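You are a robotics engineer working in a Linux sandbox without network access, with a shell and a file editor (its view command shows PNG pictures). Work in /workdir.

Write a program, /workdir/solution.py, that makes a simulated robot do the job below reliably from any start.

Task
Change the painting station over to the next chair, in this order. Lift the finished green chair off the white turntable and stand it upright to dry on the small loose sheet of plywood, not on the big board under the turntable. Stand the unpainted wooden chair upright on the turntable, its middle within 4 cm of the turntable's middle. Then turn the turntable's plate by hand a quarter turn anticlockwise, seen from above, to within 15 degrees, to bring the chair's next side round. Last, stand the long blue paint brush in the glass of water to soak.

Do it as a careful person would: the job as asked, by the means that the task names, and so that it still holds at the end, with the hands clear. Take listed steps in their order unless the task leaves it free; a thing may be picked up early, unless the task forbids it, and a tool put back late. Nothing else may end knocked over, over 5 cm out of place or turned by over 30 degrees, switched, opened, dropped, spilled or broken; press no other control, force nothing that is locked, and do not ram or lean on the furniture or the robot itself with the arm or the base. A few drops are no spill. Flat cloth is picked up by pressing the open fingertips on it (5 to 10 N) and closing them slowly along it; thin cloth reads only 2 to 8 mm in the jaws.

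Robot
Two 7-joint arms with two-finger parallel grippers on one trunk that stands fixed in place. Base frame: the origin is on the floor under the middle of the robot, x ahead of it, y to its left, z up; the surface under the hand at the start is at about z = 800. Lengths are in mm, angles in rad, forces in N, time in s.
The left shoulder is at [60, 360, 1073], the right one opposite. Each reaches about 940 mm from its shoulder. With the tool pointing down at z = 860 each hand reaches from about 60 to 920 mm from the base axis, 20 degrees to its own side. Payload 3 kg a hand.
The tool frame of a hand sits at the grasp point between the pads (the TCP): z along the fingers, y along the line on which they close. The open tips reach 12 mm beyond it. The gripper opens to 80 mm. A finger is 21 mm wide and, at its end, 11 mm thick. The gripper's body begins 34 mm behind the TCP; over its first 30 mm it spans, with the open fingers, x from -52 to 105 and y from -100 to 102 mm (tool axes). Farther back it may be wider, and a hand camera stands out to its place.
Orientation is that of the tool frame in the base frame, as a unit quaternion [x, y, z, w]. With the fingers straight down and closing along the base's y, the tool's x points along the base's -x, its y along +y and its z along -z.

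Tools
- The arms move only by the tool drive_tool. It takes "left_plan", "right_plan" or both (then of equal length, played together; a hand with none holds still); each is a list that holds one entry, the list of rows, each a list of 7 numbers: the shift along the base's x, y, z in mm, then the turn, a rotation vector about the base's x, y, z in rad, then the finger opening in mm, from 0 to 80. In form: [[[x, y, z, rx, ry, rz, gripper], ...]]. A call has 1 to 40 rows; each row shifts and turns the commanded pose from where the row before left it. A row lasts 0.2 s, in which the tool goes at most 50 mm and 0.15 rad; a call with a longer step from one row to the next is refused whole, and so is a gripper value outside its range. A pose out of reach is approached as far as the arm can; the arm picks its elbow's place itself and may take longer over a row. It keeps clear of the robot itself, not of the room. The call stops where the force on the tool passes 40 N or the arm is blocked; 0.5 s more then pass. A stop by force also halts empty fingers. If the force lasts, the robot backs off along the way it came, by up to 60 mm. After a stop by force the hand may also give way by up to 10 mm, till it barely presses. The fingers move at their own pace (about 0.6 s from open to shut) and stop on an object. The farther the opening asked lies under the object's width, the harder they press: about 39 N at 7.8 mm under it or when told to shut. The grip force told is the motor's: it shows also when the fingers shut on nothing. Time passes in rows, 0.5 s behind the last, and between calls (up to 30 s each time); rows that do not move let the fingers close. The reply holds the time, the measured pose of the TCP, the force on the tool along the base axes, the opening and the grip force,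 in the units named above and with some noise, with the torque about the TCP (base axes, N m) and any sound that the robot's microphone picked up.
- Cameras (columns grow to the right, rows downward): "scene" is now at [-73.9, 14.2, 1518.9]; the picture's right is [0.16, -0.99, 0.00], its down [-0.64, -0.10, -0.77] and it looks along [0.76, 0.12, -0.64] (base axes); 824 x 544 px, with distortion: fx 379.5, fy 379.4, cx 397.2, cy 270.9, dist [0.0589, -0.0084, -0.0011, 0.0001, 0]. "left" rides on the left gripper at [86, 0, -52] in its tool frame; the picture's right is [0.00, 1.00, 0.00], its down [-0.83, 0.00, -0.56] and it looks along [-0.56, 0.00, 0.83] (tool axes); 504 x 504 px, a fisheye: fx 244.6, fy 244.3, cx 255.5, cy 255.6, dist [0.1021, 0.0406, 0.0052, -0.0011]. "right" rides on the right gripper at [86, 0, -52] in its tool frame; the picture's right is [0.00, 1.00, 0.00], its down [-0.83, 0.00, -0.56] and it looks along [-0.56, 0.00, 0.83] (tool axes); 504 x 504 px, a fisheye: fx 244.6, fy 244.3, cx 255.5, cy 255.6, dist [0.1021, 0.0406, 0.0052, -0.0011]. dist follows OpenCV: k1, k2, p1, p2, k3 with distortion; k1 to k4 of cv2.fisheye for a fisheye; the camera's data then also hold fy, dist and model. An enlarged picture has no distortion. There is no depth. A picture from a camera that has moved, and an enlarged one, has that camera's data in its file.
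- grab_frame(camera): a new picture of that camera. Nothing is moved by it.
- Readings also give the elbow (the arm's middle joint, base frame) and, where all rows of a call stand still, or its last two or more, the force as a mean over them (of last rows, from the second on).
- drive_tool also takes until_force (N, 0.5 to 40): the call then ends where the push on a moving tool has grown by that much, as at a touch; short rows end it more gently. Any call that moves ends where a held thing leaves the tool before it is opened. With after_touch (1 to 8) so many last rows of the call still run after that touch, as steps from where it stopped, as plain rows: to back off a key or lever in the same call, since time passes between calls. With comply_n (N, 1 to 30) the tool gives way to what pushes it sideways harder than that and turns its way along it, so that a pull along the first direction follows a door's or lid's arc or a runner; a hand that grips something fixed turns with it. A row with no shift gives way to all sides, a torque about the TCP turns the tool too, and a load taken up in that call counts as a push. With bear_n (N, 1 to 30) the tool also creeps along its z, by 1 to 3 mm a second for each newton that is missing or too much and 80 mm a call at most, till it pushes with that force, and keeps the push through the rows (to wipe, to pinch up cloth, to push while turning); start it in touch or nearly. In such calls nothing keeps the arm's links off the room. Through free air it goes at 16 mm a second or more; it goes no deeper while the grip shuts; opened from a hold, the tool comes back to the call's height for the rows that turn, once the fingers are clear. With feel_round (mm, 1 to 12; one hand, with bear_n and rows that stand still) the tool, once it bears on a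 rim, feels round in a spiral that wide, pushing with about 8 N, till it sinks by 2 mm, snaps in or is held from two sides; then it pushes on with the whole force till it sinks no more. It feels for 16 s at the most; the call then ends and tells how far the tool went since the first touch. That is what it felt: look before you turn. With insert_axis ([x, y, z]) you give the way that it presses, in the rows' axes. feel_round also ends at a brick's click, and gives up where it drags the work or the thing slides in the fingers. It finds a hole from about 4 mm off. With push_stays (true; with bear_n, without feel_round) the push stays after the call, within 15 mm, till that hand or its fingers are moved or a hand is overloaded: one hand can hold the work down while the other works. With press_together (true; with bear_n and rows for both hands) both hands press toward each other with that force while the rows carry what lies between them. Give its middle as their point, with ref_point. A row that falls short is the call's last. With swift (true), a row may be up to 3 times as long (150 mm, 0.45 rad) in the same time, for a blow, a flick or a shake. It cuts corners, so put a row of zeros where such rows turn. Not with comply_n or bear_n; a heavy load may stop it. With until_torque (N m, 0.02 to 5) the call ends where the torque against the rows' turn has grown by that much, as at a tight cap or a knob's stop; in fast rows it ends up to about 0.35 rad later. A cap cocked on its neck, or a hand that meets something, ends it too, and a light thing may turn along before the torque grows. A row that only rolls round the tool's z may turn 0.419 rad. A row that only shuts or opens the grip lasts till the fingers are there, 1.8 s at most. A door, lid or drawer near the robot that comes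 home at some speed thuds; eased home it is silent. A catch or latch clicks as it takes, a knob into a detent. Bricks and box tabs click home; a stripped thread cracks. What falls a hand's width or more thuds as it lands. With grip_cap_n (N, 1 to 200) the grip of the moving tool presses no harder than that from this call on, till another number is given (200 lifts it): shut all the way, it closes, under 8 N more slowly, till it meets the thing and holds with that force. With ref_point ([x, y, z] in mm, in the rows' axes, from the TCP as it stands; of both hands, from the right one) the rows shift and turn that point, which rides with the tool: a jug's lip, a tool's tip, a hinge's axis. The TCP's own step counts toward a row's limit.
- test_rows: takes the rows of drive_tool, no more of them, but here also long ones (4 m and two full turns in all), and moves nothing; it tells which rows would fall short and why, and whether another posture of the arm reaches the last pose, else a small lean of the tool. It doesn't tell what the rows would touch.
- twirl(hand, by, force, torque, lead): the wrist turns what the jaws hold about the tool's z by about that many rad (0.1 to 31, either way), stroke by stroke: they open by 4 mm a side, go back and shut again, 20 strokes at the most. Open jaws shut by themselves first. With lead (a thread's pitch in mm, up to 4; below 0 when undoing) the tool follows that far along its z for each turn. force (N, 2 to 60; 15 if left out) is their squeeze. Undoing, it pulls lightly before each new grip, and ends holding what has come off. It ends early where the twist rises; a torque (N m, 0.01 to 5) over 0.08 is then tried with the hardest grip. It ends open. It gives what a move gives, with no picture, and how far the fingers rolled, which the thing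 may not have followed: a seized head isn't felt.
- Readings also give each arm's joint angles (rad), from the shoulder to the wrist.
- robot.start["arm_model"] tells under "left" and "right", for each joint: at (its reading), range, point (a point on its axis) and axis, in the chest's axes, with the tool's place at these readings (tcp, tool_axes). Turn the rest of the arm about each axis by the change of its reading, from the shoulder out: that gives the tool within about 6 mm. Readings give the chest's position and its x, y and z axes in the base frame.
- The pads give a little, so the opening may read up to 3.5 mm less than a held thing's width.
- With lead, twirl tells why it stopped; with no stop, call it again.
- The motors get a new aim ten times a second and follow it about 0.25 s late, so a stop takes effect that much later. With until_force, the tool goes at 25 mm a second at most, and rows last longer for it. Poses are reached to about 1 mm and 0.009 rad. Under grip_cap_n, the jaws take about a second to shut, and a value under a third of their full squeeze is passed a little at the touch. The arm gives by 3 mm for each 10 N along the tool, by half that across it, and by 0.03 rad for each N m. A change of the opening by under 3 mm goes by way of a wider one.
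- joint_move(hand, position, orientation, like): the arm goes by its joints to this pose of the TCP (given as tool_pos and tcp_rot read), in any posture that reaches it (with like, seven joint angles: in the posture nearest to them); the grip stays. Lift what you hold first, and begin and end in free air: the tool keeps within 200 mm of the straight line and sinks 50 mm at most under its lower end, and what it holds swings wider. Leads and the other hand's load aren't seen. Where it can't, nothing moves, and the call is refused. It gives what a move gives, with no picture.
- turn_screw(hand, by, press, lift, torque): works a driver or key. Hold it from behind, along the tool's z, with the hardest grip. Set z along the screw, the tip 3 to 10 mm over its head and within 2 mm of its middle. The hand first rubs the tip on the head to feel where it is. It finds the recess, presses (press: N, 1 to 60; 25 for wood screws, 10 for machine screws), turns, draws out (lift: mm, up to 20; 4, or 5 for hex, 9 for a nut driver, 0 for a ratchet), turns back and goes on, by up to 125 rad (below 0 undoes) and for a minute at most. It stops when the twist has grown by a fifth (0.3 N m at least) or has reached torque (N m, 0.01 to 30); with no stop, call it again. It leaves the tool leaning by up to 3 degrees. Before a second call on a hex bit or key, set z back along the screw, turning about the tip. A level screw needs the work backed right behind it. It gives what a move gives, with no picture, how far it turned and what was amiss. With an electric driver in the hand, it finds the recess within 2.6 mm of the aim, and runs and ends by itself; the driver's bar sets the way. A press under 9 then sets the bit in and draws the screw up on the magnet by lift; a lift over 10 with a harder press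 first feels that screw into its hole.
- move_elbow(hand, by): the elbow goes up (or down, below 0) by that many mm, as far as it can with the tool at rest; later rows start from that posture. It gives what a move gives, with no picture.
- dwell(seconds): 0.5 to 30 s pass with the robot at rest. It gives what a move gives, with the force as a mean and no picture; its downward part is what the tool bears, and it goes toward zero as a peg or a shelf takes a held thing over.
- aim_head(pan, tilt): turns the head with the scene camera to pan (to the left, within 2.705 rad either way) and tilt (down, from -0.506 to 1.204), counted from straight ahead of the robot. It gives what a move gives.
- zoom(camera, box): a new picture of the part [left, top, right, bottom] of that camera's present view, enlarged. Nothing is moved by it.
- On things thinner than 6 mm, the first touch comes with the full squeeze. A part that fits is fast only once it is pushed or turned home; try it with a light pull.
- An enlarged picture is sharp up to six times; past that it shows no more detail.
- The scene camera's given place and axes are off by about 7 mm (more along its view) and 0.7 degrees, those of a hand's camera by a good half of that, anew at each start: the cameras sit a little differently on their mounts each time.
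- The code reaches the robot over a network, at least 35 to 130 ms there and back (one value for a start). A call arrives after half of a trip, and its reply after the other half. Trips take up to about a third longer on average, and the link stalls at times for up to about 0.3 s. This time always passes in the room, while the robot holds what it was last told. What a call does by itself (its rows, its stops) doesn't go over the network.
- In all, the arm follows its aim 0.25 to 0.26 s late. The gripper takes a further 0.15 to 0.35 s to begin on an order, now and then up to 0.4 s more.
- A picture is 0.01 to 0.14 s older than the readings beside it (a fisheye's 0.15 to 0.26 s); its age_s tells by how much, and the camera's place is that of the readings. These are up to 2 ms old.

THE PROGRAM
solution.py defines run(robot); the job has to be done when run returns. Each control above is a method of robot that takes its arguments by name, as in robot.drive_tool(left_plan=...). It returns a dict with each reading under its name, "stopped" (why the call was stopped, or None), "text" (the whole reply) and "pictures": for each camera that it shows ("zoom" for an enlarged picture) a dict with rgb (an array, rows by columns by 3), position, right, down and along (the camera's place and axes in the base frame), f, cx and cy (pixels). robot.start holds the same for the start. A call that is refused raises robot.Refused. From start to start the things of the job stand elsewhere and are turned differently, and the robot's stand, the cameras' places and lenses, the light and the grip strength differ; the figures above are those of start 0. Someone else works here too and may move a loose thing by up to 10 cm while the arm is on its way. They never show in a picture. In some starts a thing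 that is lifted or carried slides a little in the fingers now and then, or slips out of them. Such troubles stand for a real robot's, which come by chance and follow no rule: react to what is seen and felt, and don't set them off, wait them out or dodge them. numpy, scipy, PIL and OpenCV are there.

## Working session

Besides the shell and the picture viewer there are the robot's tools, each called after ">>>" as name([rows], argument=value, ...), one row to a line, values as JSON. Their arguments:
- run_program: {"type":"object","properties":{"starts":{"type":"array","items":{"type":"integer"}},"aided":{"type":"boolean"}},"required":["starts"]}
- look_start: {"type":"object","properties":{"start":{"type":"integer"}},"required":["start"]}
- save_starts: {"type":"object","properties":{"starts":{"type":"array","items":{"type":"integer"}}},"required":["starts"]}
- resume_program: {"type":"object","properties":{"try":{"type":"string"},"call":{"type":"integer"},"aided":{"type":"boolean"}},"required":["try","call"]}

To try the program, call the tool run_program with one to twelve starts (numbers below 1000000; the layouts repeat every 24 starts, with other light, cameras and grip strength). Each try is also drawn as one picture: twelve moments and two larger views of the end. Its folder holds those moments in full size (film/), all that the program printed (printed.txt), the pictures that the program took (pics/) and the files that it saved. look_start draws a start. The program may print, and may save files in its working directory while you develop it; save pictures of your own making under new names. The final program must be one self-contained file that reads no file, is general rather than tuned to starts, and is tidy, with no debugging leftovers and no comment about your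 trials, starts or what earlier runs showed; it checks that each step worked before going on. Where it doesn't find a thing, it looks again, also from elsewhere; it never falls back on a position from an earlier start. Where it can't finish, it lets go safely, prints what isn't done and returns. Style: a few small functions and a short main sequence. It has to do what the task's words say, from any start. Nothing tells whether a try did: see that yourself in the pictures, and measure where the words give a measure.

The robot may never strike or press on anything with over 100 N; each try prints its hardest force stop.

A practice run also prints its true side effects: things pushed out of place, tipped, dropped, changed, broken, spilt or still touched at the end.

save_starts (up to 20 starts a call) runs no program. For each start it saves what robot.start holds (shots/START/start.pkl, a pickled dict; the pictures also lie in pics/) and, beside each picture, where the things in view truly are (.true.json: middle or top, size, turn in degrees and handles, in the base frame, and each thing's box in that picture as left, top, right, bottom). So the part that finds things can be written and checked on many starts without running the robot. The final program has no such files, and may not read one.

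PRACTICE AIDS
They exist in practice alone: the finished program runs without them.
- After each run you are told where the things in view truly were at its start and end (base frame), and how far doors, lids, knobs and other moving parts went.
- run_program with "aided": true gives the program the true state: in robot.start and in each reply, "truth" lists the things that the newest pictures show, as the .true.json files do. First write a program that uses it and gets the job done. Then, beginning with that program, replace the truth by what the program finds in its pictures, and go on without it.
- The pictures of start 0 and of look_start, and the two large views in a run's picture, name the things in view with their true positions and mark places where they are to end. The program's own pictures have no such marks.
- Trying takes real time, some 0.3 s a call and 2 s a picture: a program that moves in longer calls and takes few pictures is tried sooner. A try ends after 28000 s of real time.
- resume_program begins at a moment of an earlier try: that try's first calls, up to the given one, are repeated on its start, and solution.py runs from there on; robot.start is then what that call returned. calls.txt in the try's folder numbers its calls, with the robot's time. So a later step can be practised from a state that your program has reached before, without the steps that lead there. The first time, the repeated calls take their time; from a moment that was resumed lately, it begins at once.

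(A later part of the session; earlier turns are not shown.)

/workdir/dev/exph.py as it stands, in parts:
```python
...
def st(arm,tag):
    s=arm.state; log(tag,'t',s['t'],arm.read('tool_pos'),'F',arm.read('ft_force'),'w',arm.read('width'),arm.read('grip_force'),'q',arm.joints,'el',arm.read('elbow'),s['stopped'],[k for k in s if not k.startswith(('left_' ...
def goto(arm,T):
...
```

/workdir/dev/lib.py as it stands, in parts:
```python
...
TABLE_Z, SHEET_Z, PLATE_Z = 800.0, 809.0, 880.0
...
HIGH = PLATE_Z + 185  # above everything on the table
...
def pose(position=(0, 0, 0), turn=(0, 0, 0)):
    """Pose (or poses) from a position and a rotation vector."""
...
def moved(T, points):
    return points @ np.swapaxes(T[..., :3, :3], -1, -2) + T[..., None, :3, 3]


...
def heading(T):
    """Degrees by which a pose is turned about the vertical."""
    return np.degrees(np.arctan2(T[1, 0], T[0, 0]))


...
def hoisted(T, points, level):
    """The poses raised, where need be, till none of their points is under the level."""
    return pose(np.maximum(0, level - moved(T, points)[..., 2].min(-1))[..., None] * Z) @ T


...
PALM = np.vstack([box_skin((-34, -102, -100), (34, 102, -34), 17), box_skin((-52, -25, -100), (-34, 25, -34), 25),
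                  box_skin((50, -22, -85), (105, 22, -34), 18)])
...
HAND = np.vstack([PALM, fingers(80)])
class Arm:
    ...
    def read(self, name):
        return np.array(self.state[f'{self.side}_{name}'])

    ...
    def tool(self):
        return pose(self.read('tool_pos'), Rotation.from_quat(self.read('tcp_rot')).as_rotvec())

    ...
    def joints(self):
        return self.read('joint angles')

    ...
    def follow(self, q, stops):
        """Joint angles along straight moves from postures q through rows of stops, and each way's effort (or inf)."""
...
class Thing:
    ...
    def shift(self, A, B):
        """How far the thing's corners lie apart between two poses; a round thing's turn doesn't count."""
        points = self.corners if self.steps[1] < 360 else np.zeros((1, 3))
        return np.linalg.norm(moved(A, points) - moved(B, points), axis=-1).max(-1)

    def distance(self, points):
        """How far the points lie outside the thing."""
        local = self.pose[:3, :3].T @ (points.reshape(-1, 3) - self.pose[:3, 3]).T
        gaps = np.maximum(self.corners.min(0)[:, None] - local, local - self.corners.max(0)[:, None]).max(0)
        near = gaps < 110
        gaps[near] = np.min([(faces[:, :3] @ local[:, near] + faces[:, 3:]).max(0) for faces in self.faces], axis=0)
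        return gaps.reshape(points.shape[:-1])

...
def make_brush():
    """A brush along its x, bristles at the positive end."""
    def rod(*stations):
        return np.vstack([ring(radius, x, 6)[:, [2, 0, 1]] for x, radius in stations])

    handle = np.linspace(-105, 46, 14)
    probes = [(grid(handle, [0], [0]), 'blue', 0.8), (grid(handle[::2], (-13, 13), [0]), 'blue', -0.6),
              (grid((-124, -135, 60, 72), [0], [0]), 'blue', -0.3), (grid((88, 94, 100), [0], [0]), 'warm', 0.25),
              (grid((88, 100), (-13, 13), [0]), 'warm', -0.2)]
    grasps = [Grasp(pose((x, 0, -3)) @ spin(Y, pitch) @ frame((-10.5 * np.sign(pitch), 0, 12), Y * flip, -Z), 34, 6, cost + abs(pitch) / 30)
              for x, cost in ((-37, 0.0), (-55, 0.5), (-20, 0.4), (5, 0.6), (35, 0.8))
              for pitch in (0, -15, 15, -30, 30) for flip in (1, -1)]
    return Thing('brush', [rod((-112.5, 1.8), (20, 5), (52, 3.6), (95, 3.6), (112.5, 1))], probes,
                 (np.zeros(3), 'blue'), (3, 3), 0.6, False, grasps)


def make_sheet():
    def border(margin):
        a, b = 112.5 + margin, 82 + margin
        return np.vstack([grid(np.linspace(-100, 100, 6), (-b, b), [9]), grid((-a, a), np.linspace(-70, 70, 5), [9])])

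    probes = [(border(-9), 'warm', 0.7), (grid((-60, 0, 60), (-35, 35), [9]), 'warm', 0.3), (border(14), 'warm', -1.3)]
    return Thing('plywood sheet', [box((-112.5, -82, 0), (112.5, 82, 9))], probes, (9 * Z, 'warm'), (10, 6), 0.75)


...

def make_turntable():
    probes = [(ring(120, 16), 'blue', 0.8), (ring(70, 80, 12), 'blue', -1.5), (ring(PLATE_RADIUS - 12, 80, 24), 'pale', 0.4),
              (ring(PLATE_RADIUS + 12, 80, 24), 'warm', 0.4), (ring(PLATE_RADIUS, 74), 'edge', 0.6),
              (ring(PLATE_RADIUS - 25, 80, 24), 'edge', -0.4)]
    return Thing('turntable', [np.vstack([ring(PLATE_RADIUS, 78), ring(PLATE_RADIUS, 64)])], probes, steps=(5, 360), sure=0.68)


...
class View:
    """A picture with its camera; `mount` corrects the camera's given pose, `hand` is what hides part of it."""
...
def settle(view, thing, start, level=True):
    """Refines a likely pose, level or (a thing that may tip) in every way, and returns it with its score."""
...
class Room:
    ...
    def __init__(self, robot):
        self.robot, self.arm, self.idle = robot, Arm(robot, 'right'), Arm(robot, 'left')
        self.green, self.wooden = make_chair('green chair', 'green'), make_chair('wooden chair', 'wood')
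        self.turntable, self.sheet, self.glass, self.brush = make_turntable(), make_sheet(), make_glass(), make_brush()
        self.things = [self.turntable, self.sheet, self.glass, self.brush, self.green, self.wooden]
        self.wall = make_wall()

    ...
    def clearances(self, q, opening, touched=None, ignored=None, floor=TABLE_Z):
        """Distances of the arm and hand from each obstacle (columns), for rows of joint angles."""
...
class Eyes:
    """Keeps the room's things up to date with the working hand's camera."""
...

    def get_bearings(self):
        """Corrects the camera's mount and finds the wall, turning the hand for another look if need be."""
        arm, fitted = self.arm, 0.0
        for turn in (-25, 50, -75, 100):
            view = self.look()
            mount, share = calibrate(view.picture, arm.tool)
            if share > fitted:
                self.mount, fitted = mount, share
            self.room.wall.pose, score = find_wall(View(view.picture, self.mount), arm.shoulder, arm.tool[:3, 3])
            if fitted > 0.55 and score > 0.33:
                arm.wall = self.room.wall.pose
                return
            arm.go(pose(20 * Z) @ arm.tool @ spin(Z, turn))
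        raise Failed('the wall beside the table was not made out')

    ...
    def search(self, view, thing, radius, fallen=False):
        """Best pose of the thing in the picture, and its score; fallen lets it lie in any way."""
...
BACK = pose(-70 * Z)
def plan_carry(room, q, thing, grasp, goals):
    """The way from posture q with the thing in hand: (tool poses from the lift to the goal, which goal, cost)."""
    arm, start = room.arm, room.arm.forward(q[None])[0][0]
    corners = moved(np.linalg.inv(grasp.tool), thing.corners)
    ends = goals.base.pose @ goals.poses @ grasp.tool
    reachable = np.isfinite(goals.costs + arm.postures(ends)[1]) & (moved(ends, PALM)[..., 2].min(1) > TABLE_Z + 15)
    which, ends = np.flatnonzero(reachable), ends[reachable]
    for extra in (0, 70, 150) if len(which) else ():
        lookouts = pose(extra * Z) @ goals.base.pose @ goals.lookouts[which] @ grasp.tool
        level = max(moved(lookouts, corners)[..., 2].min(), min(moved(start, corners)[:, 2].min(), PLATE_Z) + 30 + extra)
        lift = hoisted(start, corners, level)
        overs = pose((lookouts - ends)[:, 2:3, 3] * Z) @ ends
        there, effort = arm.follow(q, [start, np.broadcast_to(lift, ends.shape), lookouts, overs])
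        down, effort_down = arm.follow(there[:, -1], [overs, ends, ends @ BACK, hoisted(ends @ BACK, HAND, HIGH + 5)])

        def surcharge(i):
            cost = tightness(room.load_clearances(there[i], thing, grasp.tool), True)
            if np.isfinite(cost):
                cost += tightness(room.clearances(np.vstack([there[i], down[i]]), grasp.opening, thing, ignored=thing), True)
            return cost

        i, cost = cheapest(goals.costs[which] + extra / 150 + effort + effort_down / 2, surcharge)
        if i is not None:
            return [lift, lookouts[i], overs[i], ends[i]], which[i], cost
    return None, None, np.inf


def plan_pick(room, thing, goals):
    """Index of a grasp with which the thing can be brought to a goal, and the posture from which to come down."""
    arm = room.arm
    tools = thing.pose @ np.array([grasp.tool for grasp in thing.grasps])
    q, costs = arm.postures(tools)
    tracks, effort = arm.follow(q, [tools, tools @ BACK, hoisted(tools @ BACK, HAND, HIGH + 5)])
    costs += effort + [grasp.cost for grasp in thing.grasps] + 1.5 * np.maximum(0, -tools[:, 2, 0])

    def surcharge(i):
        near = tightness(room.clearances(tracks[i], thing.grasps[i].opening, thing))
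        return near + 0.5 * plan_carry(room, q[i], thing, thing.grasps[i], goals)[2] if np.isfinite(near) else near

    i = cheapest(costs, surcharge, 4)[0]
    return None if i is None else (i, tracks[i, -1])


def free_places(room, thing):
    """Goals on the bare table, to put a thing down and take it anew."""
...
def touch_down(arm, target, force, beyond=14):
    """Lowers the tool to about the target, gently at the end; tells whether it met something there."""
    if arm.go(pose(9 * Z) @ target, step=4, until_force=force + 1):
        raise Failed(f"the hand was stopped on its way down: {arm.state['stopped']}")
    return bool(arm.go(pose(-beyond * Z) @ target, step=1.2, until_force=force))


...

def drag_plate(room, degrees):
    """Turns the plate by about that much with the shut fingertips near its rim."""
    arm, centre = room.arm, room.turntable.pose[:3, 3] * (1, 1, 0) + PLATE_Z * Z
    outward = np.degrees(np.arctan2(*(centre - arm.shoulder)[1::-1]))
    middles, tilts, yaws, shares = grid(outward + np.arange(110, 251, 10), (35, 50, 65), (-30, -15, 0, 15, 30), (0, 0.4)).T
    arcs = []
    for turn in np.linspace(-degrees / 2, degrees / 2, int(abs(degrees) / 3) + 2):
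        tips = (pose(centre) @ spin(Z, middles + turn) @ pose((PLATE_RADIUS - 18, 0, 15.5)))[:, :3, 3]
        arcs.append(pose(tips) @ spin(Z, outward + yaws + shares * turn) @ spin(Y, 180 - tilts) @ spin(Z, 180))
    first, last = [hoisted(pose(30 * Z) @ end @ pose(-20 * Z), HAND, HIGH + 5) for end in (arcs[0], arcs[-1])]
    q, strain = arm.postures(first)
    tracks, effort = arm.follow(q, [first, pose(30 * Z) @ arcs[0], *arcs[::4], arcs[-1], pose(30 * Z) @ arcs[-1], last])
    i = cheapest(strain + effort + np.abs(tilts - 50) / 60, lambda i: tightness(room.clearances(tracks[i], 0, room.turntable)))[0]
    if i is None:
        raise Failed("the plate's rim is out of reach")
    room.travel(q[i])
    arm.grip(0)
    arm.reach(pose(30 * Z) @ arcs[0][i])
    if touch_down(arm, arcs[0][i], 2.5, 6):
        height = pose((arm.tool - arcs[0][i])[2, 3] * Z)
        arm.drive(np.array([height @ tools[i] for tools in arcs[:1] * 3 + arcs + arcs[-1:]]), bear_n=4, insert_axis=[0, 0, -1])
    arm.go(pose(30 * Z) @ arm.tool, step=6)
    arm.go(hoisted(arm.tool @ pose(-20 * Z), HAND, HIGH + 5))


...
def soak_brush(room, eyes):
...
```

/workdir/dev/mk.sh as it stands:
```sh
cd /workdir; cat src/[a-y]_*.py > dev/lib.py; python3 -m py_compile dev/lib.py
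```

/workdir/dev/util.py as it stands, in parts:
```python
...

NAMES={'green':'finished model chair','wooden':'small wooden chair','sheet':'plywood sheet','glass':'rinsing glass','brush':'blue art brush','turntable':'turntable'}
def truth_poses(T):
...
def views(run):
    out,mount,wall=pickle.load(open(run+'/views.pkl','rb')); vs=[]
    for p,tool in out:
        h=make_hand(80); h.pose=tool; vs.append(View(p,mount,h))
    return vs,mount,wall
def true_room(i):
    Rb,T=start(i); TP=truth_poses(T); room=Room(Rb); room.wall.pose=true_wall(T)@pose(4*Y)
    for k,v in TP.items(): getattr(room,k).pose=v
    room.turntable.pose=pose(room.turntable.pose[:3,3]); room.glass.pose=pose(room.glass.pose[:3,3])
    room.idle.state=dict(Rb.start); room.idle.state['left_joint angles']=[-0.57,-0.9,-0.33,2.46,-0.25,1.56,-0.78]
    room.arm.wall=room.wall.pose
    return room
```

```bash
cd /workdir; python3 - <<'EOF'
p='src/c_things.py'; s=open(p).read()
s=s.replace("((-37, 0.0), (-55, 0.5), (-20, 0.4), (5, 0.6), (35, 0.8))","((-37, 0.0), (-55, 0.5), (-20, 0.4), (-75, 1.5), (5, 0.4), (35, 0.6), (60, 0.9), (80, 1.3))")
open(p,'w').write(s)
p='src/h_hand.py'; s=open(p).read()
old=s[s.index("    reachable = np.isfinite"):s.index("    for extra in")]
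new='''    hands = moved(ends, PALM)
    which = np.flatnonzero(np.isfinite(goals.costs) & (goals.base.distance(hands).min(1) > 6) & (hands[..., 2].min(1) > TABLE_Z + 15))
    if len(which):
        postures, strain = arm.postures(ends[which])
        which = which[np.isfinite(strain) & (room.clearances(postures, grasp.opening, thing, ignored=thing).min(1) > -30)]
    ends = ends[which]
'''
s=s.replace(old,new); open(p,'w').write(s)
EOF
sh dev/mk.sh; cd dev; cat > t11.py <<'EOF'
from util import *
import lib
for i in eval(sys.argv[1]):
    room=true_room(i); arm=room.arm; thing=room.brush; box_=[]
    lib.bring=lambda room,eyes,thing,goals,arrived: box_.append(goals)
    soak_brush(room,None); goals=box_[0]
    tools = thing.pose @ np.array([grasp.tool for grasp in thing.grasps])
    q, costs = arm.postures(tools)
    tracks, effort = arm.follow(q, [tools, tools @ BACK, hoisted(tools @ BACK, HAND, HIGH + 5)])
    print('start',i)
    for k in np.argsort(costs+effort):
        g=thing.grasps[k]
        if not np.isfinite(costs[k]+effort[k]): break
        c=room.clearances(tracks[k],34,thing).min(0)
        if c.min()<6: continue
        ends=goals.base.pose@goals.poses@g.tool; qe,st=arm.postures(ends); ce=room.clearances(qe,34,thing,ignored=thing).min(1)
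        n=(np.isfinite(st)&(ce>6)).sum(); t0=time.time()
        print('  x%4.0f tilt%3.0f camx%3.0f'%(g.tool[0,3],np.degrees(np.arcsin(g.tool[0,2])),g.tool[0,0]),'cost %.1f'%(costs[k]+effort[k]),'cl',c.min().round(),c.argmin(),'ends',n,'carry %.1f'%plan_carry(room,q[k],thing,g,goals)[2] if n else '','aside %.1f'%plan_carry(room,q[k],thing,g,free_places(room,thing))[2],'%.0fs'%(time.time()-t0))
EOF
export OMP_NUM_THREADS=1; python3 t11.py "[1,2,13]" > /tmp/a.txt 2>&1 & python3 t11.py "[15,5]" > /tmp/b.txt 2>&1; wait; cat /tmp/a.txt /tmp/b.txt
```

```text
start 1
  x  77 tilt-30 camx -1 cost 0.1 cl 11.0 1 ends 0  aside 3.2 0s
  x  73 tilt-15 camx -1 cost 0.3 cl 9.0 6 ends 0  aside 3.2 0s
  x  73 tilt-15 camx  1 cost 0.3 cl 9.0 6 ends 0  aside 5.0 0s
start 2
  x   2 tilt-30 camx -1 cost 0.4 cl 9.0 3 ends 0  aside 4.2 0s
  x  53 tilt-15 camx -1 cost 0.5 cl 7.0 3 ends 0  aside 3.2 0s
  x  53 tilt-15 camx  1 cost 0.5 cl 7.0 3 ends 0  aside 4.5 1s
  x  28 tilt-15 camx -1 cost 0.9 cl 11.0 3 ends 0  aside 3.2 0s
  x  28 tilt-15 camx  1 cost 0.9 cl 11.0 3 ends 0  aside 6.4 0s
  x  80 tilt  0 camx -1 cost 1.0 cl 10.0 3 ends 0  aside 3.3 0s
  x  80 tilt  0 camx  1 cost 1.0 cl 10.0 3 ends 0  aside 4.0 1s
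  x  60 tilt  0 camx -1 cost 1.4 cl 13.0 3 ends 0  aside 3.3 0s
  x  60 tilt  0 camx  1 cost 1.4 cl 13.0 3 ends 0  aside 4.0 1s
  x  35 tilt  0 camx -1 cost 2.1 cl 18.0 3 ends 0  aside 3.5 0s
  x  35 tilt  0 camx  1 cost 2.1 cl 18.0 3 ends 0  aside 5.9 0s
start 13
  x  77 tilt-30 camx -1 cost 0.1 cl 11.0 1 ends 0  aside 4.2 1s
  x  57 tilt-30 camx -1 cost 0.1 cl 11.0 1 ends 0  aside 5.0 0s
  x  32 tilt-30 camx -1 cost 0.2 cl 11.0 1 ends 0  aside 5.4 0s
  x  73 tilt-15 camx -1 cost 0.3 cl 17.0 3 ends 0  aside 4.2 0s
  x   2 tilt-30 camx -1 cost 0.4 cl 10.0 3 ends 0  aside 5.9 0s
  x  53 tilt-15 camx -1 cost 0.5 cl 15.0 3 ends 0  aside 4.4 0s
  x -23 tilt-30 camx -1 cost 0.7 cl 8.0 3 ends 0  aside 5.4 0s
  x  73 tilt-15 camx  1 cost 0.8 cl 12.0 1 ends 0  aside 5.3 0s
  x  28 tilt-15 camx -1 cost 0.9 cl 12.0 3 ends 0  aside 4.5 0s
  x  53 tilt-15 camx  1 cost 1.0 cl 12.0 1 ends 0  aside 5.3 1s
  x  80 tilt  0 camx -1 cost 1.0 cl 16.0 3 ends 0  aside 4.1 0s
  x -40 tilt-30 camx -1 cost 1.0 cl 6.0 3 ends 0  aside 5.5 0s
  x  28 tilt-15 camx  1 cost 1.2 cl 12.0 3 ends 0  aside 5.1 0s
  x  60 tilt  0 camx -1 cost 1.4 cl 14.0 3 ends 0  aside 4.5 0s
  x  -2 tilt-15 camx -1 cost 1.5 cl 9.0 3 ends 0  aside 4.9 0s
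  x  -2 tilt-15 camx  1 cost 1.9 cl 9.0 3 ends 0  aside 5.7 0s
  x  35 tilt  0 camx -1 cost 2.0 cl 12.0 3 ends 0  aside 4.9 0s
  x -27 tilt-15 camx -1 cost 2.1 cl 6.0 3 ends 0  aside 5.2 0s
  x -27 tilt-15 camx  1 cost 2.5 cl 6.0 3 ends 0  aside 6.1 0s
  x  35 tilt  0 camx  1 cost 3.8 cl 12.0 3 ends 0  aside 6.0 0s
start 15
  x  32 tilt-30 camx -1 cost 0.1 cl 8.0 9 ends 0  aside 4.1 0s
  x  73 tilt-15 camx -1 cost 0.1 cl 26.0 1 ends 0  aside 2.5 0s
  x   2 tilt-30 camx -1 cost 0.1 cl 11.0 1 ends 0  aside 3.8 0s
  x  53 tilt-15 camx -1 cost 0.1 cl 25.0 3 ends 0  aside 2.7 0s
  x -23 tilt-30 camx -1 cost 0.2 cl 11.0 1 ends 0  aside 4.0 0s
  x  28 tilt-15 camx -1 cost 0.2 cl 20.0 3 ends 0  aside 2.9 0s
  x  80 tilt  0 camx -1 cost 0.2 cl 28.0 3 ends 0  aside 2.6 0s
  x -40 tilt-30 camx -1 cost 0.2 cl 10.0 3 ends 0  aside 4.1 0s
  x  60 tilt  0 camx -1 cost 0.4 cl 24.0 3 ends 0  aside 2.7 0s
  x -58 tilt-30 camx -1 cost 0.4 cl 7.0 3 ends 24 carry 4.1 aside 4.3 1s
  x  53 tilt-15 camx  1 cost 0.4 cl 12.0 1 ends 0  aside 4.7 0s
  x  -2 tilt-15 camx -1 cost 0.4 cl 15.0 3 ends 0  aside 3.0 0s
  x  28 tilt-15 camx  1 cost 0.4 cl 12.0 1 ends 0  aside 4.4 0s
  x  -2 tilt-15 camx  1 cost 0.6 cl 12.0 1 ends 0  aside 3.6 0s
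  x  80 tilt  0 camx  1 cost 0.7 cl 28.0 3 ends 0  aside 4.3 0s
  x  35 tilt  0 camx -1 cost 0.7 cl 20.0 3 ends 0  aside 2.7 0s
  x -27 tilt-15 camx -1 cost 0.8 cl 11.0 3 ends 0  aside 3.4 0s
  x  60 tilt  0 camx  1 cost 0.9 cl 24.0 3 ends 0  aside 4.4 0s
  x  87 tilt 15 camx -1 cost 0.9 cl 12.0 1 ends 0  aside 3.7 0s
  x -27 tilt-15 camx  1 cost 1.0 cl 11.0 3 ends 0  aside 3.9 0s
  x -44 tilt-15 camx -1 cost 1.1 cl 8.0 3 ends 46 carry 3.4 aside 3.7 1s
  x  67 tilt 15 camx -1 cost 1.2 cl 12.0 1 ends 0  aside 5.7 1s
  x   5 tilt  0 camx -1 cost 1.2 cl 15.0 3 ends 0  aside 3.0 0s
  x -44 tilt-15 camx  1 cost 1.3 cl 8.0 3 ends 0  aside 4.4 0s
  x  35 tilt  0 camx  1 cost 1.3 cl 20.0 3 ends 0  aside 4.4 0s
  x -20 tilt  0 camx -1 cost 1.8 cl 10.0 3 ends 20 carry 4.4 aside 3.6 1s
  x   5 tilt  0 camx  1 cost 2.0 cl 15.0 3 ends 0  aside 3.8 0s
  x -20 tilt  0 camx  1 cost 2.8 cl 10.0 3 ends 0  aside 4.2 0s
start 5
  x  42 tilt 15 camx  1 cost 0.6 cl 9.0 3 ends 0  aside 3.8 0s
  x   5 tilt  0 camx  1 cost 0.9 cl 13.0 3 ends 0  aside 4.4 0s
  x  67 tilt 15 camx -1 cost 0.9 cl 12.0 1 ends 0  aside 4.8 0s
  x  67 tilt 15 camx  1 cost 0.9 cl 26.0 1 ends 0  aside 4.2 0s
  x  87 tilt 15 camx -1 cost 1.2 cl 12.0 1 ends 0  aside 4.8 0s
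  x  87 tilt 15 camx  1 cost 1.2 cl 26.0 1 ends 0  aside 4.3 0s
  x  35 tilt  0 camx -1 cost 1.4 cl 29.0 3 ends 0  aside 4.9 0s
  x  35 tilt  0 camx  1 cost 1.4 cl 37.0 3 ends 0  aside 4.2 0s
  x -23 tilt-30 camx -1 cost 1.8 cl 7.0 3 ends 0  aside 6.7 0s
  x  60 tilt  0 camx -1 cost 1.9 cl 38.0 1 ends 0  aside 4.8 0s
  x  60 tilt  0 camx  1 cost 1.9 cl 38.0 1 ends 0  aside 4.8 0s
```

```bash
cd /workdir; df -h . | tail -1; ls runs/007_start0/pics | head -4; cat runs/007_start0/pics/$(ls runs/007_start0/pics | grep json | sed -n 3p) | head -c 700; echo; cat > dev/z_debug.py <<'EOF'


# ---- development logging
import pickle, time
np.set_printoptions(suppress=True, precision=1, linewidth=220)
_LOG = open('log.txt', 'w'); _T0 = time.time(); _TRUTH = {}; _N = [0, 0]; _VIEWS = []
_NAMES = {'green chair': 'finished model chair', 'wooden chair': 'small wooden chair', 'plywood sheet': 'plywood sheet', 'glass': 'rinsing glass', 'brush': 'blue art brush', 'turntable': 'turntable'}
def _log(*a): print(f'[{time.time() - _T0:4.0f}]', *a, file=_LOG, flush=True)
def _desc(thing, at):
    if at is None: return 'none'
    c = moved(at, np.array([[0, 0, {'g': 85, 'w': 85}.get(thing.name[0], 0) if 'chair' in thing.name else 0]]))[0]
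    s = f'{c} yaw {heading(at):.1f} tilt {np.degrees(np.arccos(np.clip(at[2, 2], -1, 1))):.1f}'
    t = _TRUTH.get(_NAMES.get(thing.name))
    if t: s += f"  TRUE {t.get('centre', t.get('top'))} yaw {t.get('yaw')} tilt {t.get('tilt')}"
    return s
def _wrap(cls, name, after):
    old = getattr(cls, name) if cls else globals()[name]
    def new(*a, **k):
        try:
            r = old(*a, **k)
        except Exception as e:
            _log(name, 'RAISED', repr(e)); raise
        after(r, *a, **k); return r
    setattr(cls, name, new) if cls else globals().__setitem__(name, new)
def _call(r, arm, name, **k):
    _N[0] += 1
    if name != 'dwell':
        s = arm.state
        _log(f'  #{_N[0]}', name[:5], arm.side[0], 't', s['t'], arm.read('tool_pos'), 'F', arm.read('ft_force'), 'w', arm.read('width'), {a: b for a, b in k.items() if a in ('until_force', 'bear_n')} or '', (s['stopped'] or '')[:110], [x for x in s if 'reach' in x] or '')
_wrap(Arm, 'call', _call)
_grab = View.__init__
class _Spy:
    def __init__(self, robot): self._r = robot
    def __getattr__(self, n): return getattr(self._r, n)
    def grab_frame(self, **k):
        r = self._r.grab_frame(**k); _N[0] += 1; _TRUTH.clear(); _TRUTH.update({t['name']: t for t in r.get('truth', [])}); return r
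def _look(v, eyes):
    p = {k: x for k, x in v.picture.items() if k != 'rgb'}
    _VIEWS.append(dict(picture=p, png=cv2.imencode('.png', v.picture['rgb'])[1], tool=eyes.arm.tool, width=float(eyes.arm.read('width')), mount=eyes.mount, truth=dict(_TRUTH), q=eyes.arm.joints,
                       poses={t.name: t.pose for t in eyes.room.things + [eyes.room.wall]}))
    pickle.dump(_VIEWS[-1], open(f'view{len(_VIEWS) - 1:02d}.pkl', 'wb')); _log(f'#{_N[0]} VIEW', len(_VIEWS) - 1, 'q', eyes.arm.joints.round(2).tolist())
_wrap(Eyes, 'look', _look)
_wrap(Eyes, 'search', lambda r, e, v, t, rad, **k: r[1] > t.sure - 0.1 or rad < 1000 or k) 
_wrap(Eyes, 'search', lambda r, e, v, t, rad, **k: (r[1] > t.sure - 0.05 or rad < 1000 or k) and _log('search', t.name, rad, f'{r[1]:.2f}', _desc(t, r[0])))
_wrap(Eyes, 'confirm', lambda r, e, v, t: _log('confirm', t.name, r, f'{settle(v, t, t.pose)[1]:.2f}', _desc(t, t.pose)))
_wrap(Eyes, 'hold_of', lambda r, e, v, t, h: _log('hold', t.name, f'shift {t.shift(np.linalg.inv(r), np.linalg.inv(h)):.1f}', _desc(t, e.arm.tool @ np.linalg.inv(r)), 'assumed', _desc(t, e.arm.tool @ np.linalg.inv(h)).split('TRUE')[0]))
_wrap(None, 'plan_pick', lambda r, room, t, g: _log('PLAN', t.name, 'to', g.base.name, r and (r[0], t.grasps[r[0]].width, t.grasps[r[0]].tool[:3, 3], 'z', (t.pose @ t.grasps[r[0]].tool)[:3, 2].round(2).tolist())))
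for _n in ('pick', 'put', 'drag_plate'): _wrap(None, _n, lambda r, *a, _n=_n: _log(_n, 'ok'))
_wrap(Eyes, 'get_bearings', lambda r, e: _log('wall', e.room.wall.pose[:3, 3], heading(e.room.wall.pose).round(1), 'mount', e.mount[:3, 3]))
_run = run
def run(robot):
    _run(_Spy(robot)); _log('END')
EOF
sed -i '/^_wrap(Eyes, .search., lambda r, e, v, t, rad, \*\*k: r\[1\] > t.sure - 0.1/d' dev/z_debug.py
cat > dev/dbg.sh <<'EOF'
cd /workdir; sh dev/mk.sh && cat dev/lib.py dev/z_debug.py > solution.py && python3 -m py_compile solution.py && python3 -m pyflakes solution.py 2>/dev/null
EOF
sh dev/dbg.sh; cd dev; cat > t12.py <<'EOF'
from util import *
for i in [0,2,6,10,14,23]:
    room=true_room(i) if i!=10 else true_room(10); TP={t.name:t.pose for t in room.things}; eyes=Eyes(room)
    vs,mount,wall=views(f'../runs/007_start{i}'); row=[]
    for k in (0,1,2,3,5):
        t0=time.time(); at,sc=eyes.search(vs[k],room.turntable,np.inf); row.append('s%.2f d%.0f t%.1f'%(sc,room.turntable.shift(at,TP['turntable']),time.time()-t0))
    print(i,row)
EOF
python3 t12.py
```

```text
/dev/vda        252G  1.6G   80G   2% /
000_left.json
000_left.png
000_right.json
000_right.png
{"position": [-73.9, 14.2, 1518.9], "right": [0.1553, -0.9879, 0.0], "down": [-0.636, -0.1, -0.7652], "along": [0.7559, 0.1188, -0.6438], "f": 379.5, "cx": 397.2, "cy": 270.9, "fy": 379.4, "dist": [0.0589, -0.0084, -0.0011, 0.0001, 0], "model": "radial", "age_s": 0.025}
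0 ['s0.61 d779 t1.5', 's0.92 d3 t0.9', 's0.54 d773 t1.4', 's0.88 d4 t1.3', 's0.42 d320 t1.5']
2 ['s0.41 d417 t1.3', 's0.91 d2 t0.7', 's0.57 d787 t1.2', 's0.93 d3 t1.3', 's0.56 d997 t1.3']
6 ['s0.59 d674 t1.2', 's0.79 d4 t0.8', 's0.51 d101 t1.4', 's0.87 d4 t1.2', 's0.76 d3 t1.6']
10 ['s0.80 d4 t1.4', 's0.99 d1 t0.9', 's0.59 d1001 t1.3', 's0.88 d2 t0.8', 's0.47 d1319 t1.2']
14 ['s0.64 d13 t1.1', 's0.89 d3 t0.8', 's0.66 d4 t1.1', 's0.86 d4 t1.1', 's0.62 d5 t1.2']
23 ['s0.46 d129 t1.4', 's0.90 d2 t1.0', 's0.57 d697 t1.3', 's0.90 d3 t1.3', 's0.59 d978 t1.8']
```

>>> run_program(starts=[4], aided=true)

```text
start 4: the program ran to its end; ended at 284 s after 115 calls; force stops 0; side effects: none; picture: runs/008_start4/film.png
truly, at the start (base frame, mm): finished model chair middle [939.0, -349.0, 965.0], turned -129.0 degrees; plywood sheet middle [451.0, 142.0, 804.0], turned -97.0 degrees; small wooden chair middle [772.0, -488.0, 885.0], turned -123.0 degrees; turntable top [974.0, -391.0, 880.0], turned -180.0 degrees; turntable plate middle [974.0, -391.0, 872.0], turned to 0.0 degrees (shut 0.0, open 90.0); blue art brush middle [527.0, -222.0, 805.0], turned 129.0 degrees; rinsing glass middle [332.0, -44.0, 846.0], turned 160.0 degrees; teach arm upper link middle [913.0, 58.0, 927.0], turned to -0.0 degrees (shut 0.0, open 60.0); lid of the green paint middle [620.0, 245.0, 845.0], turned 180.0 degrees; lid of the blue paint middle [700.0, 245.0, 845.0], turned 180.0 degrees; teach arm fore link middle [904.0, 33.0, 890.0], turned to 0.0 degrees (shut 0.0, open 100.0); lid of the red paint middle [780.0, 245.0, 845.0], turned 180.0 degrees; pot of green paint middle [620.0, 245.0, 823.0], turned 180.0 degrees; pot of blue paint middle [700.0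, 245.0, 823.0], turned 180.0 degrees; teach arm swivel middle [937.0, 83.0, 884.0], turned to -0.0 degrees (shut 0.0, open -45.0); teach arm hand middle [899.0, 49.0, 838.0], turned to 0.0 degrees (shut 0.0, open 110.0)
truly, at the end (base frame, mm): finished model chair middle [459.0, 128.0, 894.0], turned -24.0 degrees; plywood sheet middle [451.0, 142.0, 804.0], turned -97.0 degrees; small wooden chair middle [970.0, -390.0, 965.0], turned 45.0 degrees; turntable top [974.0, -391.0, 880.0], turned -90.0 degrees; turntable plate middle [974.0, -391.0, 872.0], turned to 89.9 degrees (shut 0.0, open 90.0); blue art brush middle [297.0, -32.0, 901.0], turned -19.0 degrees; rinsing glass middle [332.0, -44.0, 846.0], turned 161.0 degrees
truly, parts that move: turntable plate turns from 0 (shut) to 90 (open) degrees: 0 at the start, -0.1 to 90 on the way, 89.9 at the end; teach arm upper link turns from 0 (shut) to 60 (open) degrees: -0 at the start, -0 to -0 on the way, -0 at the end; teach arm fore link turns from 0 (shut) to 100 (open) degrees: 0 at the start, 0 to 0 on the way, 0 at the end; teach arm swivel turns from 0 (shut) to -45 (open) degrees: -0 at the start, -0 to -0 on the way, -0 at the end; teach arm hand turns from 0 (shut) to 110 (open) degrees: 0 at the start, 0 to 0 on the way, 0 at the end; turntable knob turns from -135 (shut) to 135 (open) degrees: -0 at the start, -0 to -0 on the way, -0 at the end; yellow play button slides from 0 (shut) to 1 (open) mm: -0 at the start, -0 to -0 on the way, -0 at the end
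Done: stand the green chair on the plywood sheet
Trying again: the wooden chair is not where it was
Done: stand the wooden chair on the turntable
Done: turn the plate a quarter turn
Done: stand the brush in the glass
```

```bash
cd /workdir; cut -c1-215 runs/008_start4/log.txt
```

```text
[   6] #2 VIEW 0 q [-0.04, -0.82, -0.02, 2.68, -0.02, 1.28, -0.05]
[   8] wall [  60.1 -576.6  800. ] 0.2 mount [-4.5  2.3  6.5]
[  12]   #3 drive l t 4.1 [ 657.1   53.6 1199.9] F [1.3 0.4 0.7] w 79.8   
[  17]   #4 joint l t 6.8 [ 511.8  480.7 1290.7] F [ 0.3  0.  -1. ] w 79.8   
[  22]   #5 joint l t 9.3 [ 189.7  610.  1222.3] F [ 0.8  0.3 -0.3] w 79.8   
[  26]   #6 joint r t 11.3 [ 520.7 -373.3 1133.9] F [ 0.7 -0.2 -0.9] w 80.0   
[  28]   #7 joint r t 13.6 [ 677.9 -354.3 1088.5] F [0.  0.3 0.4] w 80.0   
[  33] #9 VIEW 1 q [-0.01, 0.13, 0.02, 1.9, -0.01, 0.98, 0.02]
[  34] search turntable inf 0.86 [ 970.  -390.7  800. ] yaw -0.0 tilt 0.0  TRUE [974.0, -391.0, 880.0] yaw -180.0 tilt None
[  37] search brush inf 0.70 [ 532.3 -226.8  804.3] yaw 127.5 tilt 0.0  TRUE [527.0, -222.0, 805.0] yaw 129.0 tilt 0
[  38] search green chair inf 0.89 [ 948.8 -348.3  958.8] yaw -130.2 tilt 1.9  TRUE [939.0, -349.0, 965.0] yaw -129.0 tilt 0
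[  40] search wooden chair inf 0.75 [ 769.3 -493.9  885. ] yaw -136.4 tilt 0.0  TRUE [772.0, -488.0, 885.0] yaw -123.0 tilt 0
[  52]   #10 joint r t 25.5 [ 527.  -386.9 1112. ] F [-0.3  0.2  0.5] w 80.0   
[  57] #12 VIEW 2 q [-0.12, 0.1, -0.0, 1.8, 0.15, 1.82, -0.74]
[  59] search plywood sheet inf 0.81 [450.1 143.4 800. ] yaw 82.7 tilt 0.0  TRUE [451.0, 142.0, 804.0] yaw -97.0 tilt 0
[  63] search brush inf 0.98 [ 522.5 -219.6  804.3] yaw 128.5 tilt 0.0  TRUE [527.0, -222.0, 805.0] yaw 129.0 tilt 0
[  78]   #13 joint r t 37.7 [ 427.    35.5 1088.3] F [ 0.2  0.3 -0.3] w 80.0   
[  82] #15 VIEW 3 q [0.67, -0.06, 0.11, 2.1, 0.16, 1.07, -1.38]
[  84] search plywood sheet inf 0.98 [450.2 144.1 800. ] yaw 83.4 tilt 0.0  TRUE [451.0, 142.0, 804.0] yaw -97.0 tilt 0
[  86] search glass inf 0.90 [330.9 -42.6 800. ] yaw 0.0 tilt 0.0  TRUE [332.0, -44.0, 846.0] yaw 160.0 tilt 0
[  95] PLAN green chair to plywood sheet (np.int64(30), 8, array([ 28. , -37.2, 155. ]), 'z', [0.52, 0.46, -0.72])
[ 108]   #16 joint r t 53.6 [ 557.9   -0.5 1097.7] F [0.  0.6 0.9] w 80.0   
[ 112]   #17 joint r t 55.6 [ 687.9  -83.3 1102.3] F [ 0.7 -0.6  0.5] w 80.0   
[ 114]   #18 joint r t 57.3 [ 796.  -211.4 1101. ] F [ 0.1 -0.3  1. ] w 80.0   
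[ 117]   #19 joint r t 59.1 [ 868.3 -376.9 1093. ] F [0.2 0.5 0. ] w 80.0   
[ 122] #21 VIEW 4 q [-0.08, 0.6, -0.02, 1.34, 0.8, 0.8, 1.66]
[ 122] confirm green chair True 0.60 [ 946.1 -354.9  953.6] yaw -129.4 tilt 1.0  TRUE [939.0, -349.0, 965.0] yaw -129.0 tilt 0
[ 124]   #22 drive r t 61.9 [ 859.  -386.6 1070.4] F [ 0.4 -0.8  0.2] w 44.0   
[ 128] #24 VIEW 5 q [-0.13, 0.58, 0.03, 1.43, 0.89, 0.74, 1.52]
[ 128] confirm green chair True 0.62 [ 947.9 -356.5  950.9] yaw -127.5 tilt 4.8  TRUE [939.0, -349.0, 965.0] yaw -129.0 tilt 0
[ 132]   #25 drive r t 65.0 [ 877.9 -377.6 1039.2] F [0.1 0.5 1.7] w 44.0   
[ 136]   #26 drive r t 67.4 [ 896.6 -359.5 1017.4] F [-0.1  0.1 -0.4] w 44.0 {'until_force': 3}  
[ 140]   #27 drive r t 69.5 [ 896.6 -359.5 1017.5] F [0.5 0.8 0.2] w 9.5   
[ 140] pick ok
[ 144]   #28 drive r t 71.2 [ 897.6 -361.2 1047. ] F [ 0.3 -0.5 -0.5] w 9.5   
[ 158]   #29 drive r t 76.9 [ 457.2   91.  1023.6] F [-1.7 -0.8 -0.8] w 9.5   
[ 163] #31 VIEW 6 q [0.22, 0.43, 0.49, 1.74, 0.55, 1.37, 0.8]
[ 163] hold green chair shift 17.1 [432.3 140.8 959.4] yaw -19.8 tilt 2.4  TRUE [443.0, 135.0, 968.0] yaw -21.0 tilt 4 assumed [445.1 136.3 953.6] yaw -21.7 tilt 0.1  
[ 164] search plywood sheet 150 0.55 [449.8 141.6 800. ] yaw 83.4 tilt 0.0  TRUE [451.0, 142.0, 804.0] yaw -97.0 tilt 0
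[ 164] confirm plywood sheet False 0.55 [450.2 144.1 800. ] yaw 83.4 tilt 0.0  TRUE [451.0, 142.0, 804.0] yaw -97.0 tilt 0
[ 166]   #32 drive r t 79.5 [ 472.5   85.4 1023.8] F [-1.3 -0.6 -0.9] w 9.5   
[ 175]   #33 drive r t 83.1 [474.1  85.5 966. ] F [ 0.2  0.4 -0.1] w 9.5 {'until_force': 3.0}  
[ 183]   #34 drive r t 86.6 [474.5  85.3 951.1] F [0.  0.8 0. ] w 9.4 {'until_force': 2.0} stopped in row 14 (right hand): the force on the tool changed by as much as was asked; the commanded pose now  
[ 187]   #35 drive r t 88.8 [473.2  85.5 951. ] F [-0.4  0.6  0. ] w 44.4   
[ 191]   #36 drive r t 90.7 [518.1  58.6 998.5] F [-0.1  1.3  0.3] w 44.4   
[ 193]   #37 drive r t 92.1 [ 519.6   59.  1093.1] F [-0.3 -0.1  0. ] w 44.4   
[ 193] put ok
[ 195]   #38 drive r t 94.2 [ 519.3   59.1 1092.4] F [ 0.1 -0.5 -0.6] w 80.0   
[ 199]   #39 joint r t 96.1 [ 601.7   33.5 1091.8] F [0.2 0.  0.6] w 80.0   
[ 202] #41 VIEW 7 q [0.32, 0.74, 0.17, 1.02, 0.59, 1.86, 1.03]
[ 203] search glass 150 0.65 [331.7 -45.5 800. ] yaw 0.0 tilt 0.0  TRUE [332.0, -44.0, 846.0] yaw 160.0 tilt 0
[ 216] search green chair 150 0.76 [454.7 127.4 894. ] yaw -21.3 tilt 0.0  TRUE [459.0, 128.0, 894.0] yaw -24.0 tilt 0
[ 219] PLAN wooden chair to turntable (np.int64(18), 67, array([  0. , -35.8, 152.2]), 'z', [0.43, -0.45, -0.78])
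[ 234]   #42 joint r t 115.9 [ 642.6  -64.7 1096.1] F [-0.2 -0.3 -0.2] w 80.0   
[ 237]   #43 joint r t 117.7 [ 666.3 -173.8 1124.9] F [ 1.1  0.5 -0.2] w 80.0   
[ 238]   #44 joint r t 119.4 [ 667.4 -273.8 1171.3] F [-0.5  0.2 -0.5] w 80.0   
[ 241]   #45 joint r t 121.1 [ 643.8 -346.9 1216. ] F [ 0.1 -0.6  0.5] w 80.0   
[ 242]   #46 joint r t 122.4 [ 714.7 -436.5 1086.3] F [-0.2 -0.4 -0.7] w 80.0   
[ 246] #48 VIEW 8 q [-0.01, 0.14, -0.05, 2.0, -0.81, 0.63, -1.81]
[ 246] confirm wooden chair False 0.54 [ 769.3 -493.9  885. ] yaw -136.4 tilt 0.0  TRUE [772.0, -488.0, 885.0] yaw -123.0 tilt 0
[ 246] pick RAISED Failed('the wooden chair is not where it was')
[ 250]   #49 joint r t 126.3 [ 638.5 -420.1 1112.1] F [-0.3  0.   0.2] w 80.0   
[ 253] #51 VIEW 9 q [-0.01, -0.12, -0.05, 2.26, -0.62, 0.59, -1.09]
[ 268] search wooden chair 150 0.61 [ 760.2 -485.9  890.4] yaw -32.0 tilt 32.9  TRUE [772.0, -488.0, 885.0] yaw -123.0 tilt 0
[ 284]   #52 joint r t 144.7 [ 719.5 -396.7 1120.3] F [0.5 0.2 0.6] w 80.0   
[ 287]   #53 joint r t 146.5 [ 765.6 -347.3 1111.9] F [ 0.7  0.7 -0.1] w 80.0   
[ 290] #55 VIEW 10 q [0.19, 0.49, -0.03, 1.35, -0.6, 1.36, -2.4]
[ 292] search wooden chair 280 0.81 [ 768.8 -487.3  885. ] yaw -123.8 tilt 0.0  TRUE [772.0, -488.0, 885.0] yaw -123.0 tilt 0
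[ 295] PLAN wooden chair to turntable (np.int64(17), 8, array([-28. , -37.2, 155. ]), 'z', [-0.17, -0.49, -0.86])
[ 301]   #56 joint r t 154.1 [ 768.3 -380.6 1102.8] F [ 0.  -0.6  0.7] w 80.0   
[ 305]   #57 joint r t 155.9 [ 765.7 -408.8 1093.4] F [ 0.5 -0.3  0.4] w 80.0   
[ 308] #59 VIEW 11 q [0.14, 0.69, -0.11, 1.03, -0.43, 1.63, -0.87]
[ 309] confirm wooden chair True 0.79 [ 769.8 -487.7  885. ] yaw -123.4 tilt 0.0  TRUE [772.0, -488.0, 885.0] yaw -123.0 tilt 0
[ 312]   #60 drive r t 159.6 [ 765.1 -409.7 1015.1] F [-0.5 -0.6  0. ] w 44.0   
[ 315] #62 VIEW 12 q [0.13, 0.7, -0.1, 1.21, -0.44, 1.46, -0.8]
[ 315] confirm wooden chair True 0.74 [ 770.2 -487.1  885. ] yaw -122.7 tilt 0.0  TRUE [772.0, -488.0, 885.0] yaw -123.0 tilt 0
[ 318]   #63 drive r t 162.8 [ 758.9 -426.8  984.8] F [-0.1  0.9  0.3] w 44.0   
[ 321]   #64 drive r t 165.2 [ 755.  -442.3  956. ] F [-1.1  1.  -0.5] w 44.0 {'until_force': 3}  
[ 325]   #65 drive r t 167.6 [ 754.7 -442.6  956. ] F [-0.4  0.   0.4] w 8.8   
[ 325] pick ok
[ 332]   #66 drive r t 170.9 [ 755.3 -443.  1065. ] F [ 0.  -0.4 -0.1] w 8.8   
[ 341]   #67 drive r t 175.0 [ 924.3 -398.6 1066.1] F [ 0.  -0.4 -0.9] w 8.8   
[ 347] #69 VIEW 13 q [-0.08, 0.92, 0.16, 0.86, -0.49, 0.94, -2.13]
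[ 347] hold wooden chair shift 0.0 [ 971.2 -393.   995.5] yaw -45.0 tilt 0.4  TRUE [972.0, -392.0, 995.0] yaw -45.0 tilt 0 assumed [ 971.2 -393.   995.5] yaw -45.0 tilt 0.4  
[ 347] confirm turntable True 0.89 [ 973.3 -389.4  800. ] yaw -0.0 tilt 0.0  TRUE [974.0, -391.0, 880.0] yaw -180.0 tilt None
[ 350]   #70 drive r t 177.7 [ 926.  -395.3 1065.4] F [-0.1 -0.6 -0.3] w 8.8   
[ 353]   #71 drive r t 179.4 [ 925.8 -395.5 1046.2] F [ 0.1 -0.7 -0.1] w 8.8 {'until_force': 3.0}  
[ 359]   #72 drive r t 182.4 [ 926.6 -393.7 1035.9] F [ 0.3 -0.2  0.2] w 8.8 {'until_force': 2.0} stopped in row 12 (right hand): the force on the tool changed by as much as was asked; the commanded pose now  
[ 362]   #73 drive r t 184.6 [ 926.7 -393.8 1036. ] F [-0.1  0.   0. ] w 43.7   
[ 365]   #74 drive r t 186.6 [ 895.7 -376.4 1096.3] F [0.2 0.5 0.1] w 43.7   
[ 365] put ok
[ 367]   #75 drive r t 188.7 [ 895.7 -376.4 1096.1] F [ 0.1  0.2 -1.1] w 80.0   
[ 370]   #76 joint r t 190.6 [ 830.3 -400.  1184.5] F [ 0.5 -0.4  0.2] w 80.0   
[ 374] #78 VIEW 14 q [-0.08, 0.37, 0.04, 1.49, -0.11, 0.69, -1.99]
[ 375] search wooden chair 150 0.85 [ 976.4 -384.9  957.4] yaw -45.3 tilt 1.9  TRUE [974.0, -387.0, 965.0] yaw -45.0 tilt 0
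[ 383]   #79 joint r t 196.9 [ 932.5 -263.3 1088.2] F [0.6 0.3 0.8] w 80.0   
[ 386]   #80 drive r t 199.5 [ 932.5 -262.8 1088.1] F [0.6 0.7 0. ] w 0.0   
[ 389]   #81 drive r t 201.9 [ 945.  -270.7  925.7] F [-0.6  0.4  1.6] w 0.0   
[ 391]   #82 drive r t 203.6 [ 945.9 -270.7  904.1] F [-0.7  0.1 -0.9] w 0.0 {'until_force': 3.5}  
[ 395]   #83 drive r t 206.4 [ 946.  -271.1  895.7] F [ 0.6 -0.3 -0.3] w 0.0 {'until_force': 2.5} stopped in row 11 (right hand): the force on the tool changed by as much as was asked; the commanded pose now  
[ 409]   #84 drive r t 214.2 [ 854.1 -418.3  895.4] F [-1.6  0.5  3.9] w 0.0 {'bear_n': 4}  
[ 411]   #85 drive r t 215.9 [ 853.8 -419.1  924.3] F [-0.2  0.1  0.3] w 0.0   
[ 414]   #86 drive r t 218.3 [ 842.1 -409.5 1086.9] F [-0.2 -0.7  0.8] w 0.0   
[ 414] drag_plate ok
[ 417]   #87 drive r t 220.7 [ 842.1 -409.8 1087.2] F [ 0.4 -0.3  0.3] w 79.6   
[ 420]   #88 joint r t 222.9 [ 816.5 -307.1 1146.5] F [ 1.   0.1 -0.2] w 79.6   
[ 424] #90 VIEW 15 q [0.17, 0.34, -0.06, 1.65, -0.86, 0.6, -1.91]
[ 425] search wooden chair 150 0.91 [ 973.1 -392.3  958.5] yaw 45.7 tilt 1.7  TRUE [970.0, -390.0, 965.0] yaw 45.0 tilt 0
[ 428] PLAN brush to glass (np.int64(0), 6, array([-37.,   0.,   9.]), 'z', [0.0, 0.0, -1.0])
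[ 437]   #91 joint r t 231.9 [ 545.5 -248.5 1082.1] F [ 0.1 -0.2  0.8] w 79.6   
[ 441] #93 VIEW 16 q [0.16, -0.16, 0.06, 2.22, 0.01, 1.08, -2.02]
[ 441] search plywood sheet 150 0.58 [450.9 149.  800. ] yaw 83.0 tilt 0.0  TRUE [451.0, 142.0, 804.0] yaw -97.0 tilt 0
[ 441] confirm brush True 1.04 [ 523.2 -217.3  804.3] yaw 128.8 tilt 0.0  TRUE [527.0, -222.0, 805.0] yaw 129.0 tilt 0
[ 445]   #94 drive r t 236.5 [ 547.6 -244.2  883.1] F [-0.4 -0.6  0.3] w 34.1   
[ 448] #96 VIEW 17 q [0.24, 0.18, -0.0, 2.4, 0.0, 0.57, -2.02]
[ 449] confirm brush True 1.04 [ 522.7 -220.3  804.3] yaw 129.4 tilt 0.0  TRUE [527.0, -222.0, 805.0] yaw 129.0 tilt 0
[ 451]   #97 drive r t 239.5 [ 546.  -251.1  848.2] F [ 0.  -0.3  0.1] w 34.1   
[ 453]   #98 drive r t 241.4 [ 545.7 -249.6  823.1] F [0.4 0.3 1.2] w 34.1 {'until_force': 3.5}  
[ 456]   #99 drive r t 244.4 [ 545.6 -247.9  812.1] F [-1.   0.1  0.5] w 34.1 {'until_force': 2.5} stopped in row 12 (right hand): the force on the tool changed by as much as was asked; the commanded pose now  
[ 458]   #100 drive r t 245.2 [ 545.6 -248.   812.1] F [0.4 0.9 0.2] w 34.1   
[ 461]   #101 drive r t 247.3 [ 545.6 -248.   812.1] F [ 0.  -0.5  0. ] w 5.5   
[ 461] pick ok
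[ 470]   #102 drive r t 251.7 [ 543.9 -248.3  956.9] F [-0.3 -0.5  0.3] w 5.5   
[ 484]   #103 drive r t 259.0 [ 335.5 -159.4 1089.3] F [0.7 0.3 0.5] w 5.5   
[ 489] #105 VIEW 18 q [0.25, -0.02, -0.02, 2.23, 0.62, 2.04, 0.51]
[ 489] hold brush shift 11.6 [ 335.  -159.7 1054.3] yaw -20.1 tilt 67.9  TRUE [338.0, -161.0, 1057.0] yaw -19.0 tilt 72 assumed [ 338.9 -161.1 1053. ] yaw -20.1 tilt 71.9  
[ 489] confirm glass True 0.84 [329.4 -43.3 800. ] yaw 0.0 tilt 0.0  TRUE [332.0, -44.0, 846.0] yaw 160.0 tilt 0
[ 494]   #106 drive r t 262.8 [ 311.   -36.4 1088.9] F [-0.8  0.2 -0.3] w 5.5   
[ 508]   #107 drive r t 270.0 [311.9 -37.3 959.9] F [-0.3  0.  -0.3] w 5.5 {'until_force': 3.0}  
[ 513]   #108 drive r t 272.2 [311.6 -37.3 953.6] F [ 0.3 -0.2 -0.3] w 5.5 {'until_force': 2.0} stopped in row 9 (right hand): the force on the tool changed by as much as was asked; the commanded pose now l 
[ 518]   #109 drive r t 274.5 [311.6 -37.3 953.6] F [-0.2  0.3  0.3] w 33.5   
[ 523]   #110 drive r t 276.4 [375.7 -60.1 970.5] F [-0.2 -0.2 -0.1] w 33.5   
[ 525]   #111 drive r t 278.0 [ 372.2  -60.6 1112.3] F [ 0.   0.8 -0.6] w 33.5   
[ 525] put ok
[ 527]   #112 drive r t 280.4 [ 372.1  -60.6 1112.5] F [ 0.  -0.1 -0.3] w 79.8   
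[ 530]   #113 joint r t 282.6 [ 476.  -129.6 1091.4] F [-0.3  0.4 -0.5] w 79.8   
[ 534] #115 VIEW 19 q [0.24, 0.12, 0.01, 1.92, 0.56, 1.75, 0.7]
[ 535] search brush 150 0.80 [293.4 -30.8 893.8] yaw -19.7 tilt 50.0  TRUE [297.0, -32.0, 901.0] yaw -19.0 tilt 53
[ 535] END
```

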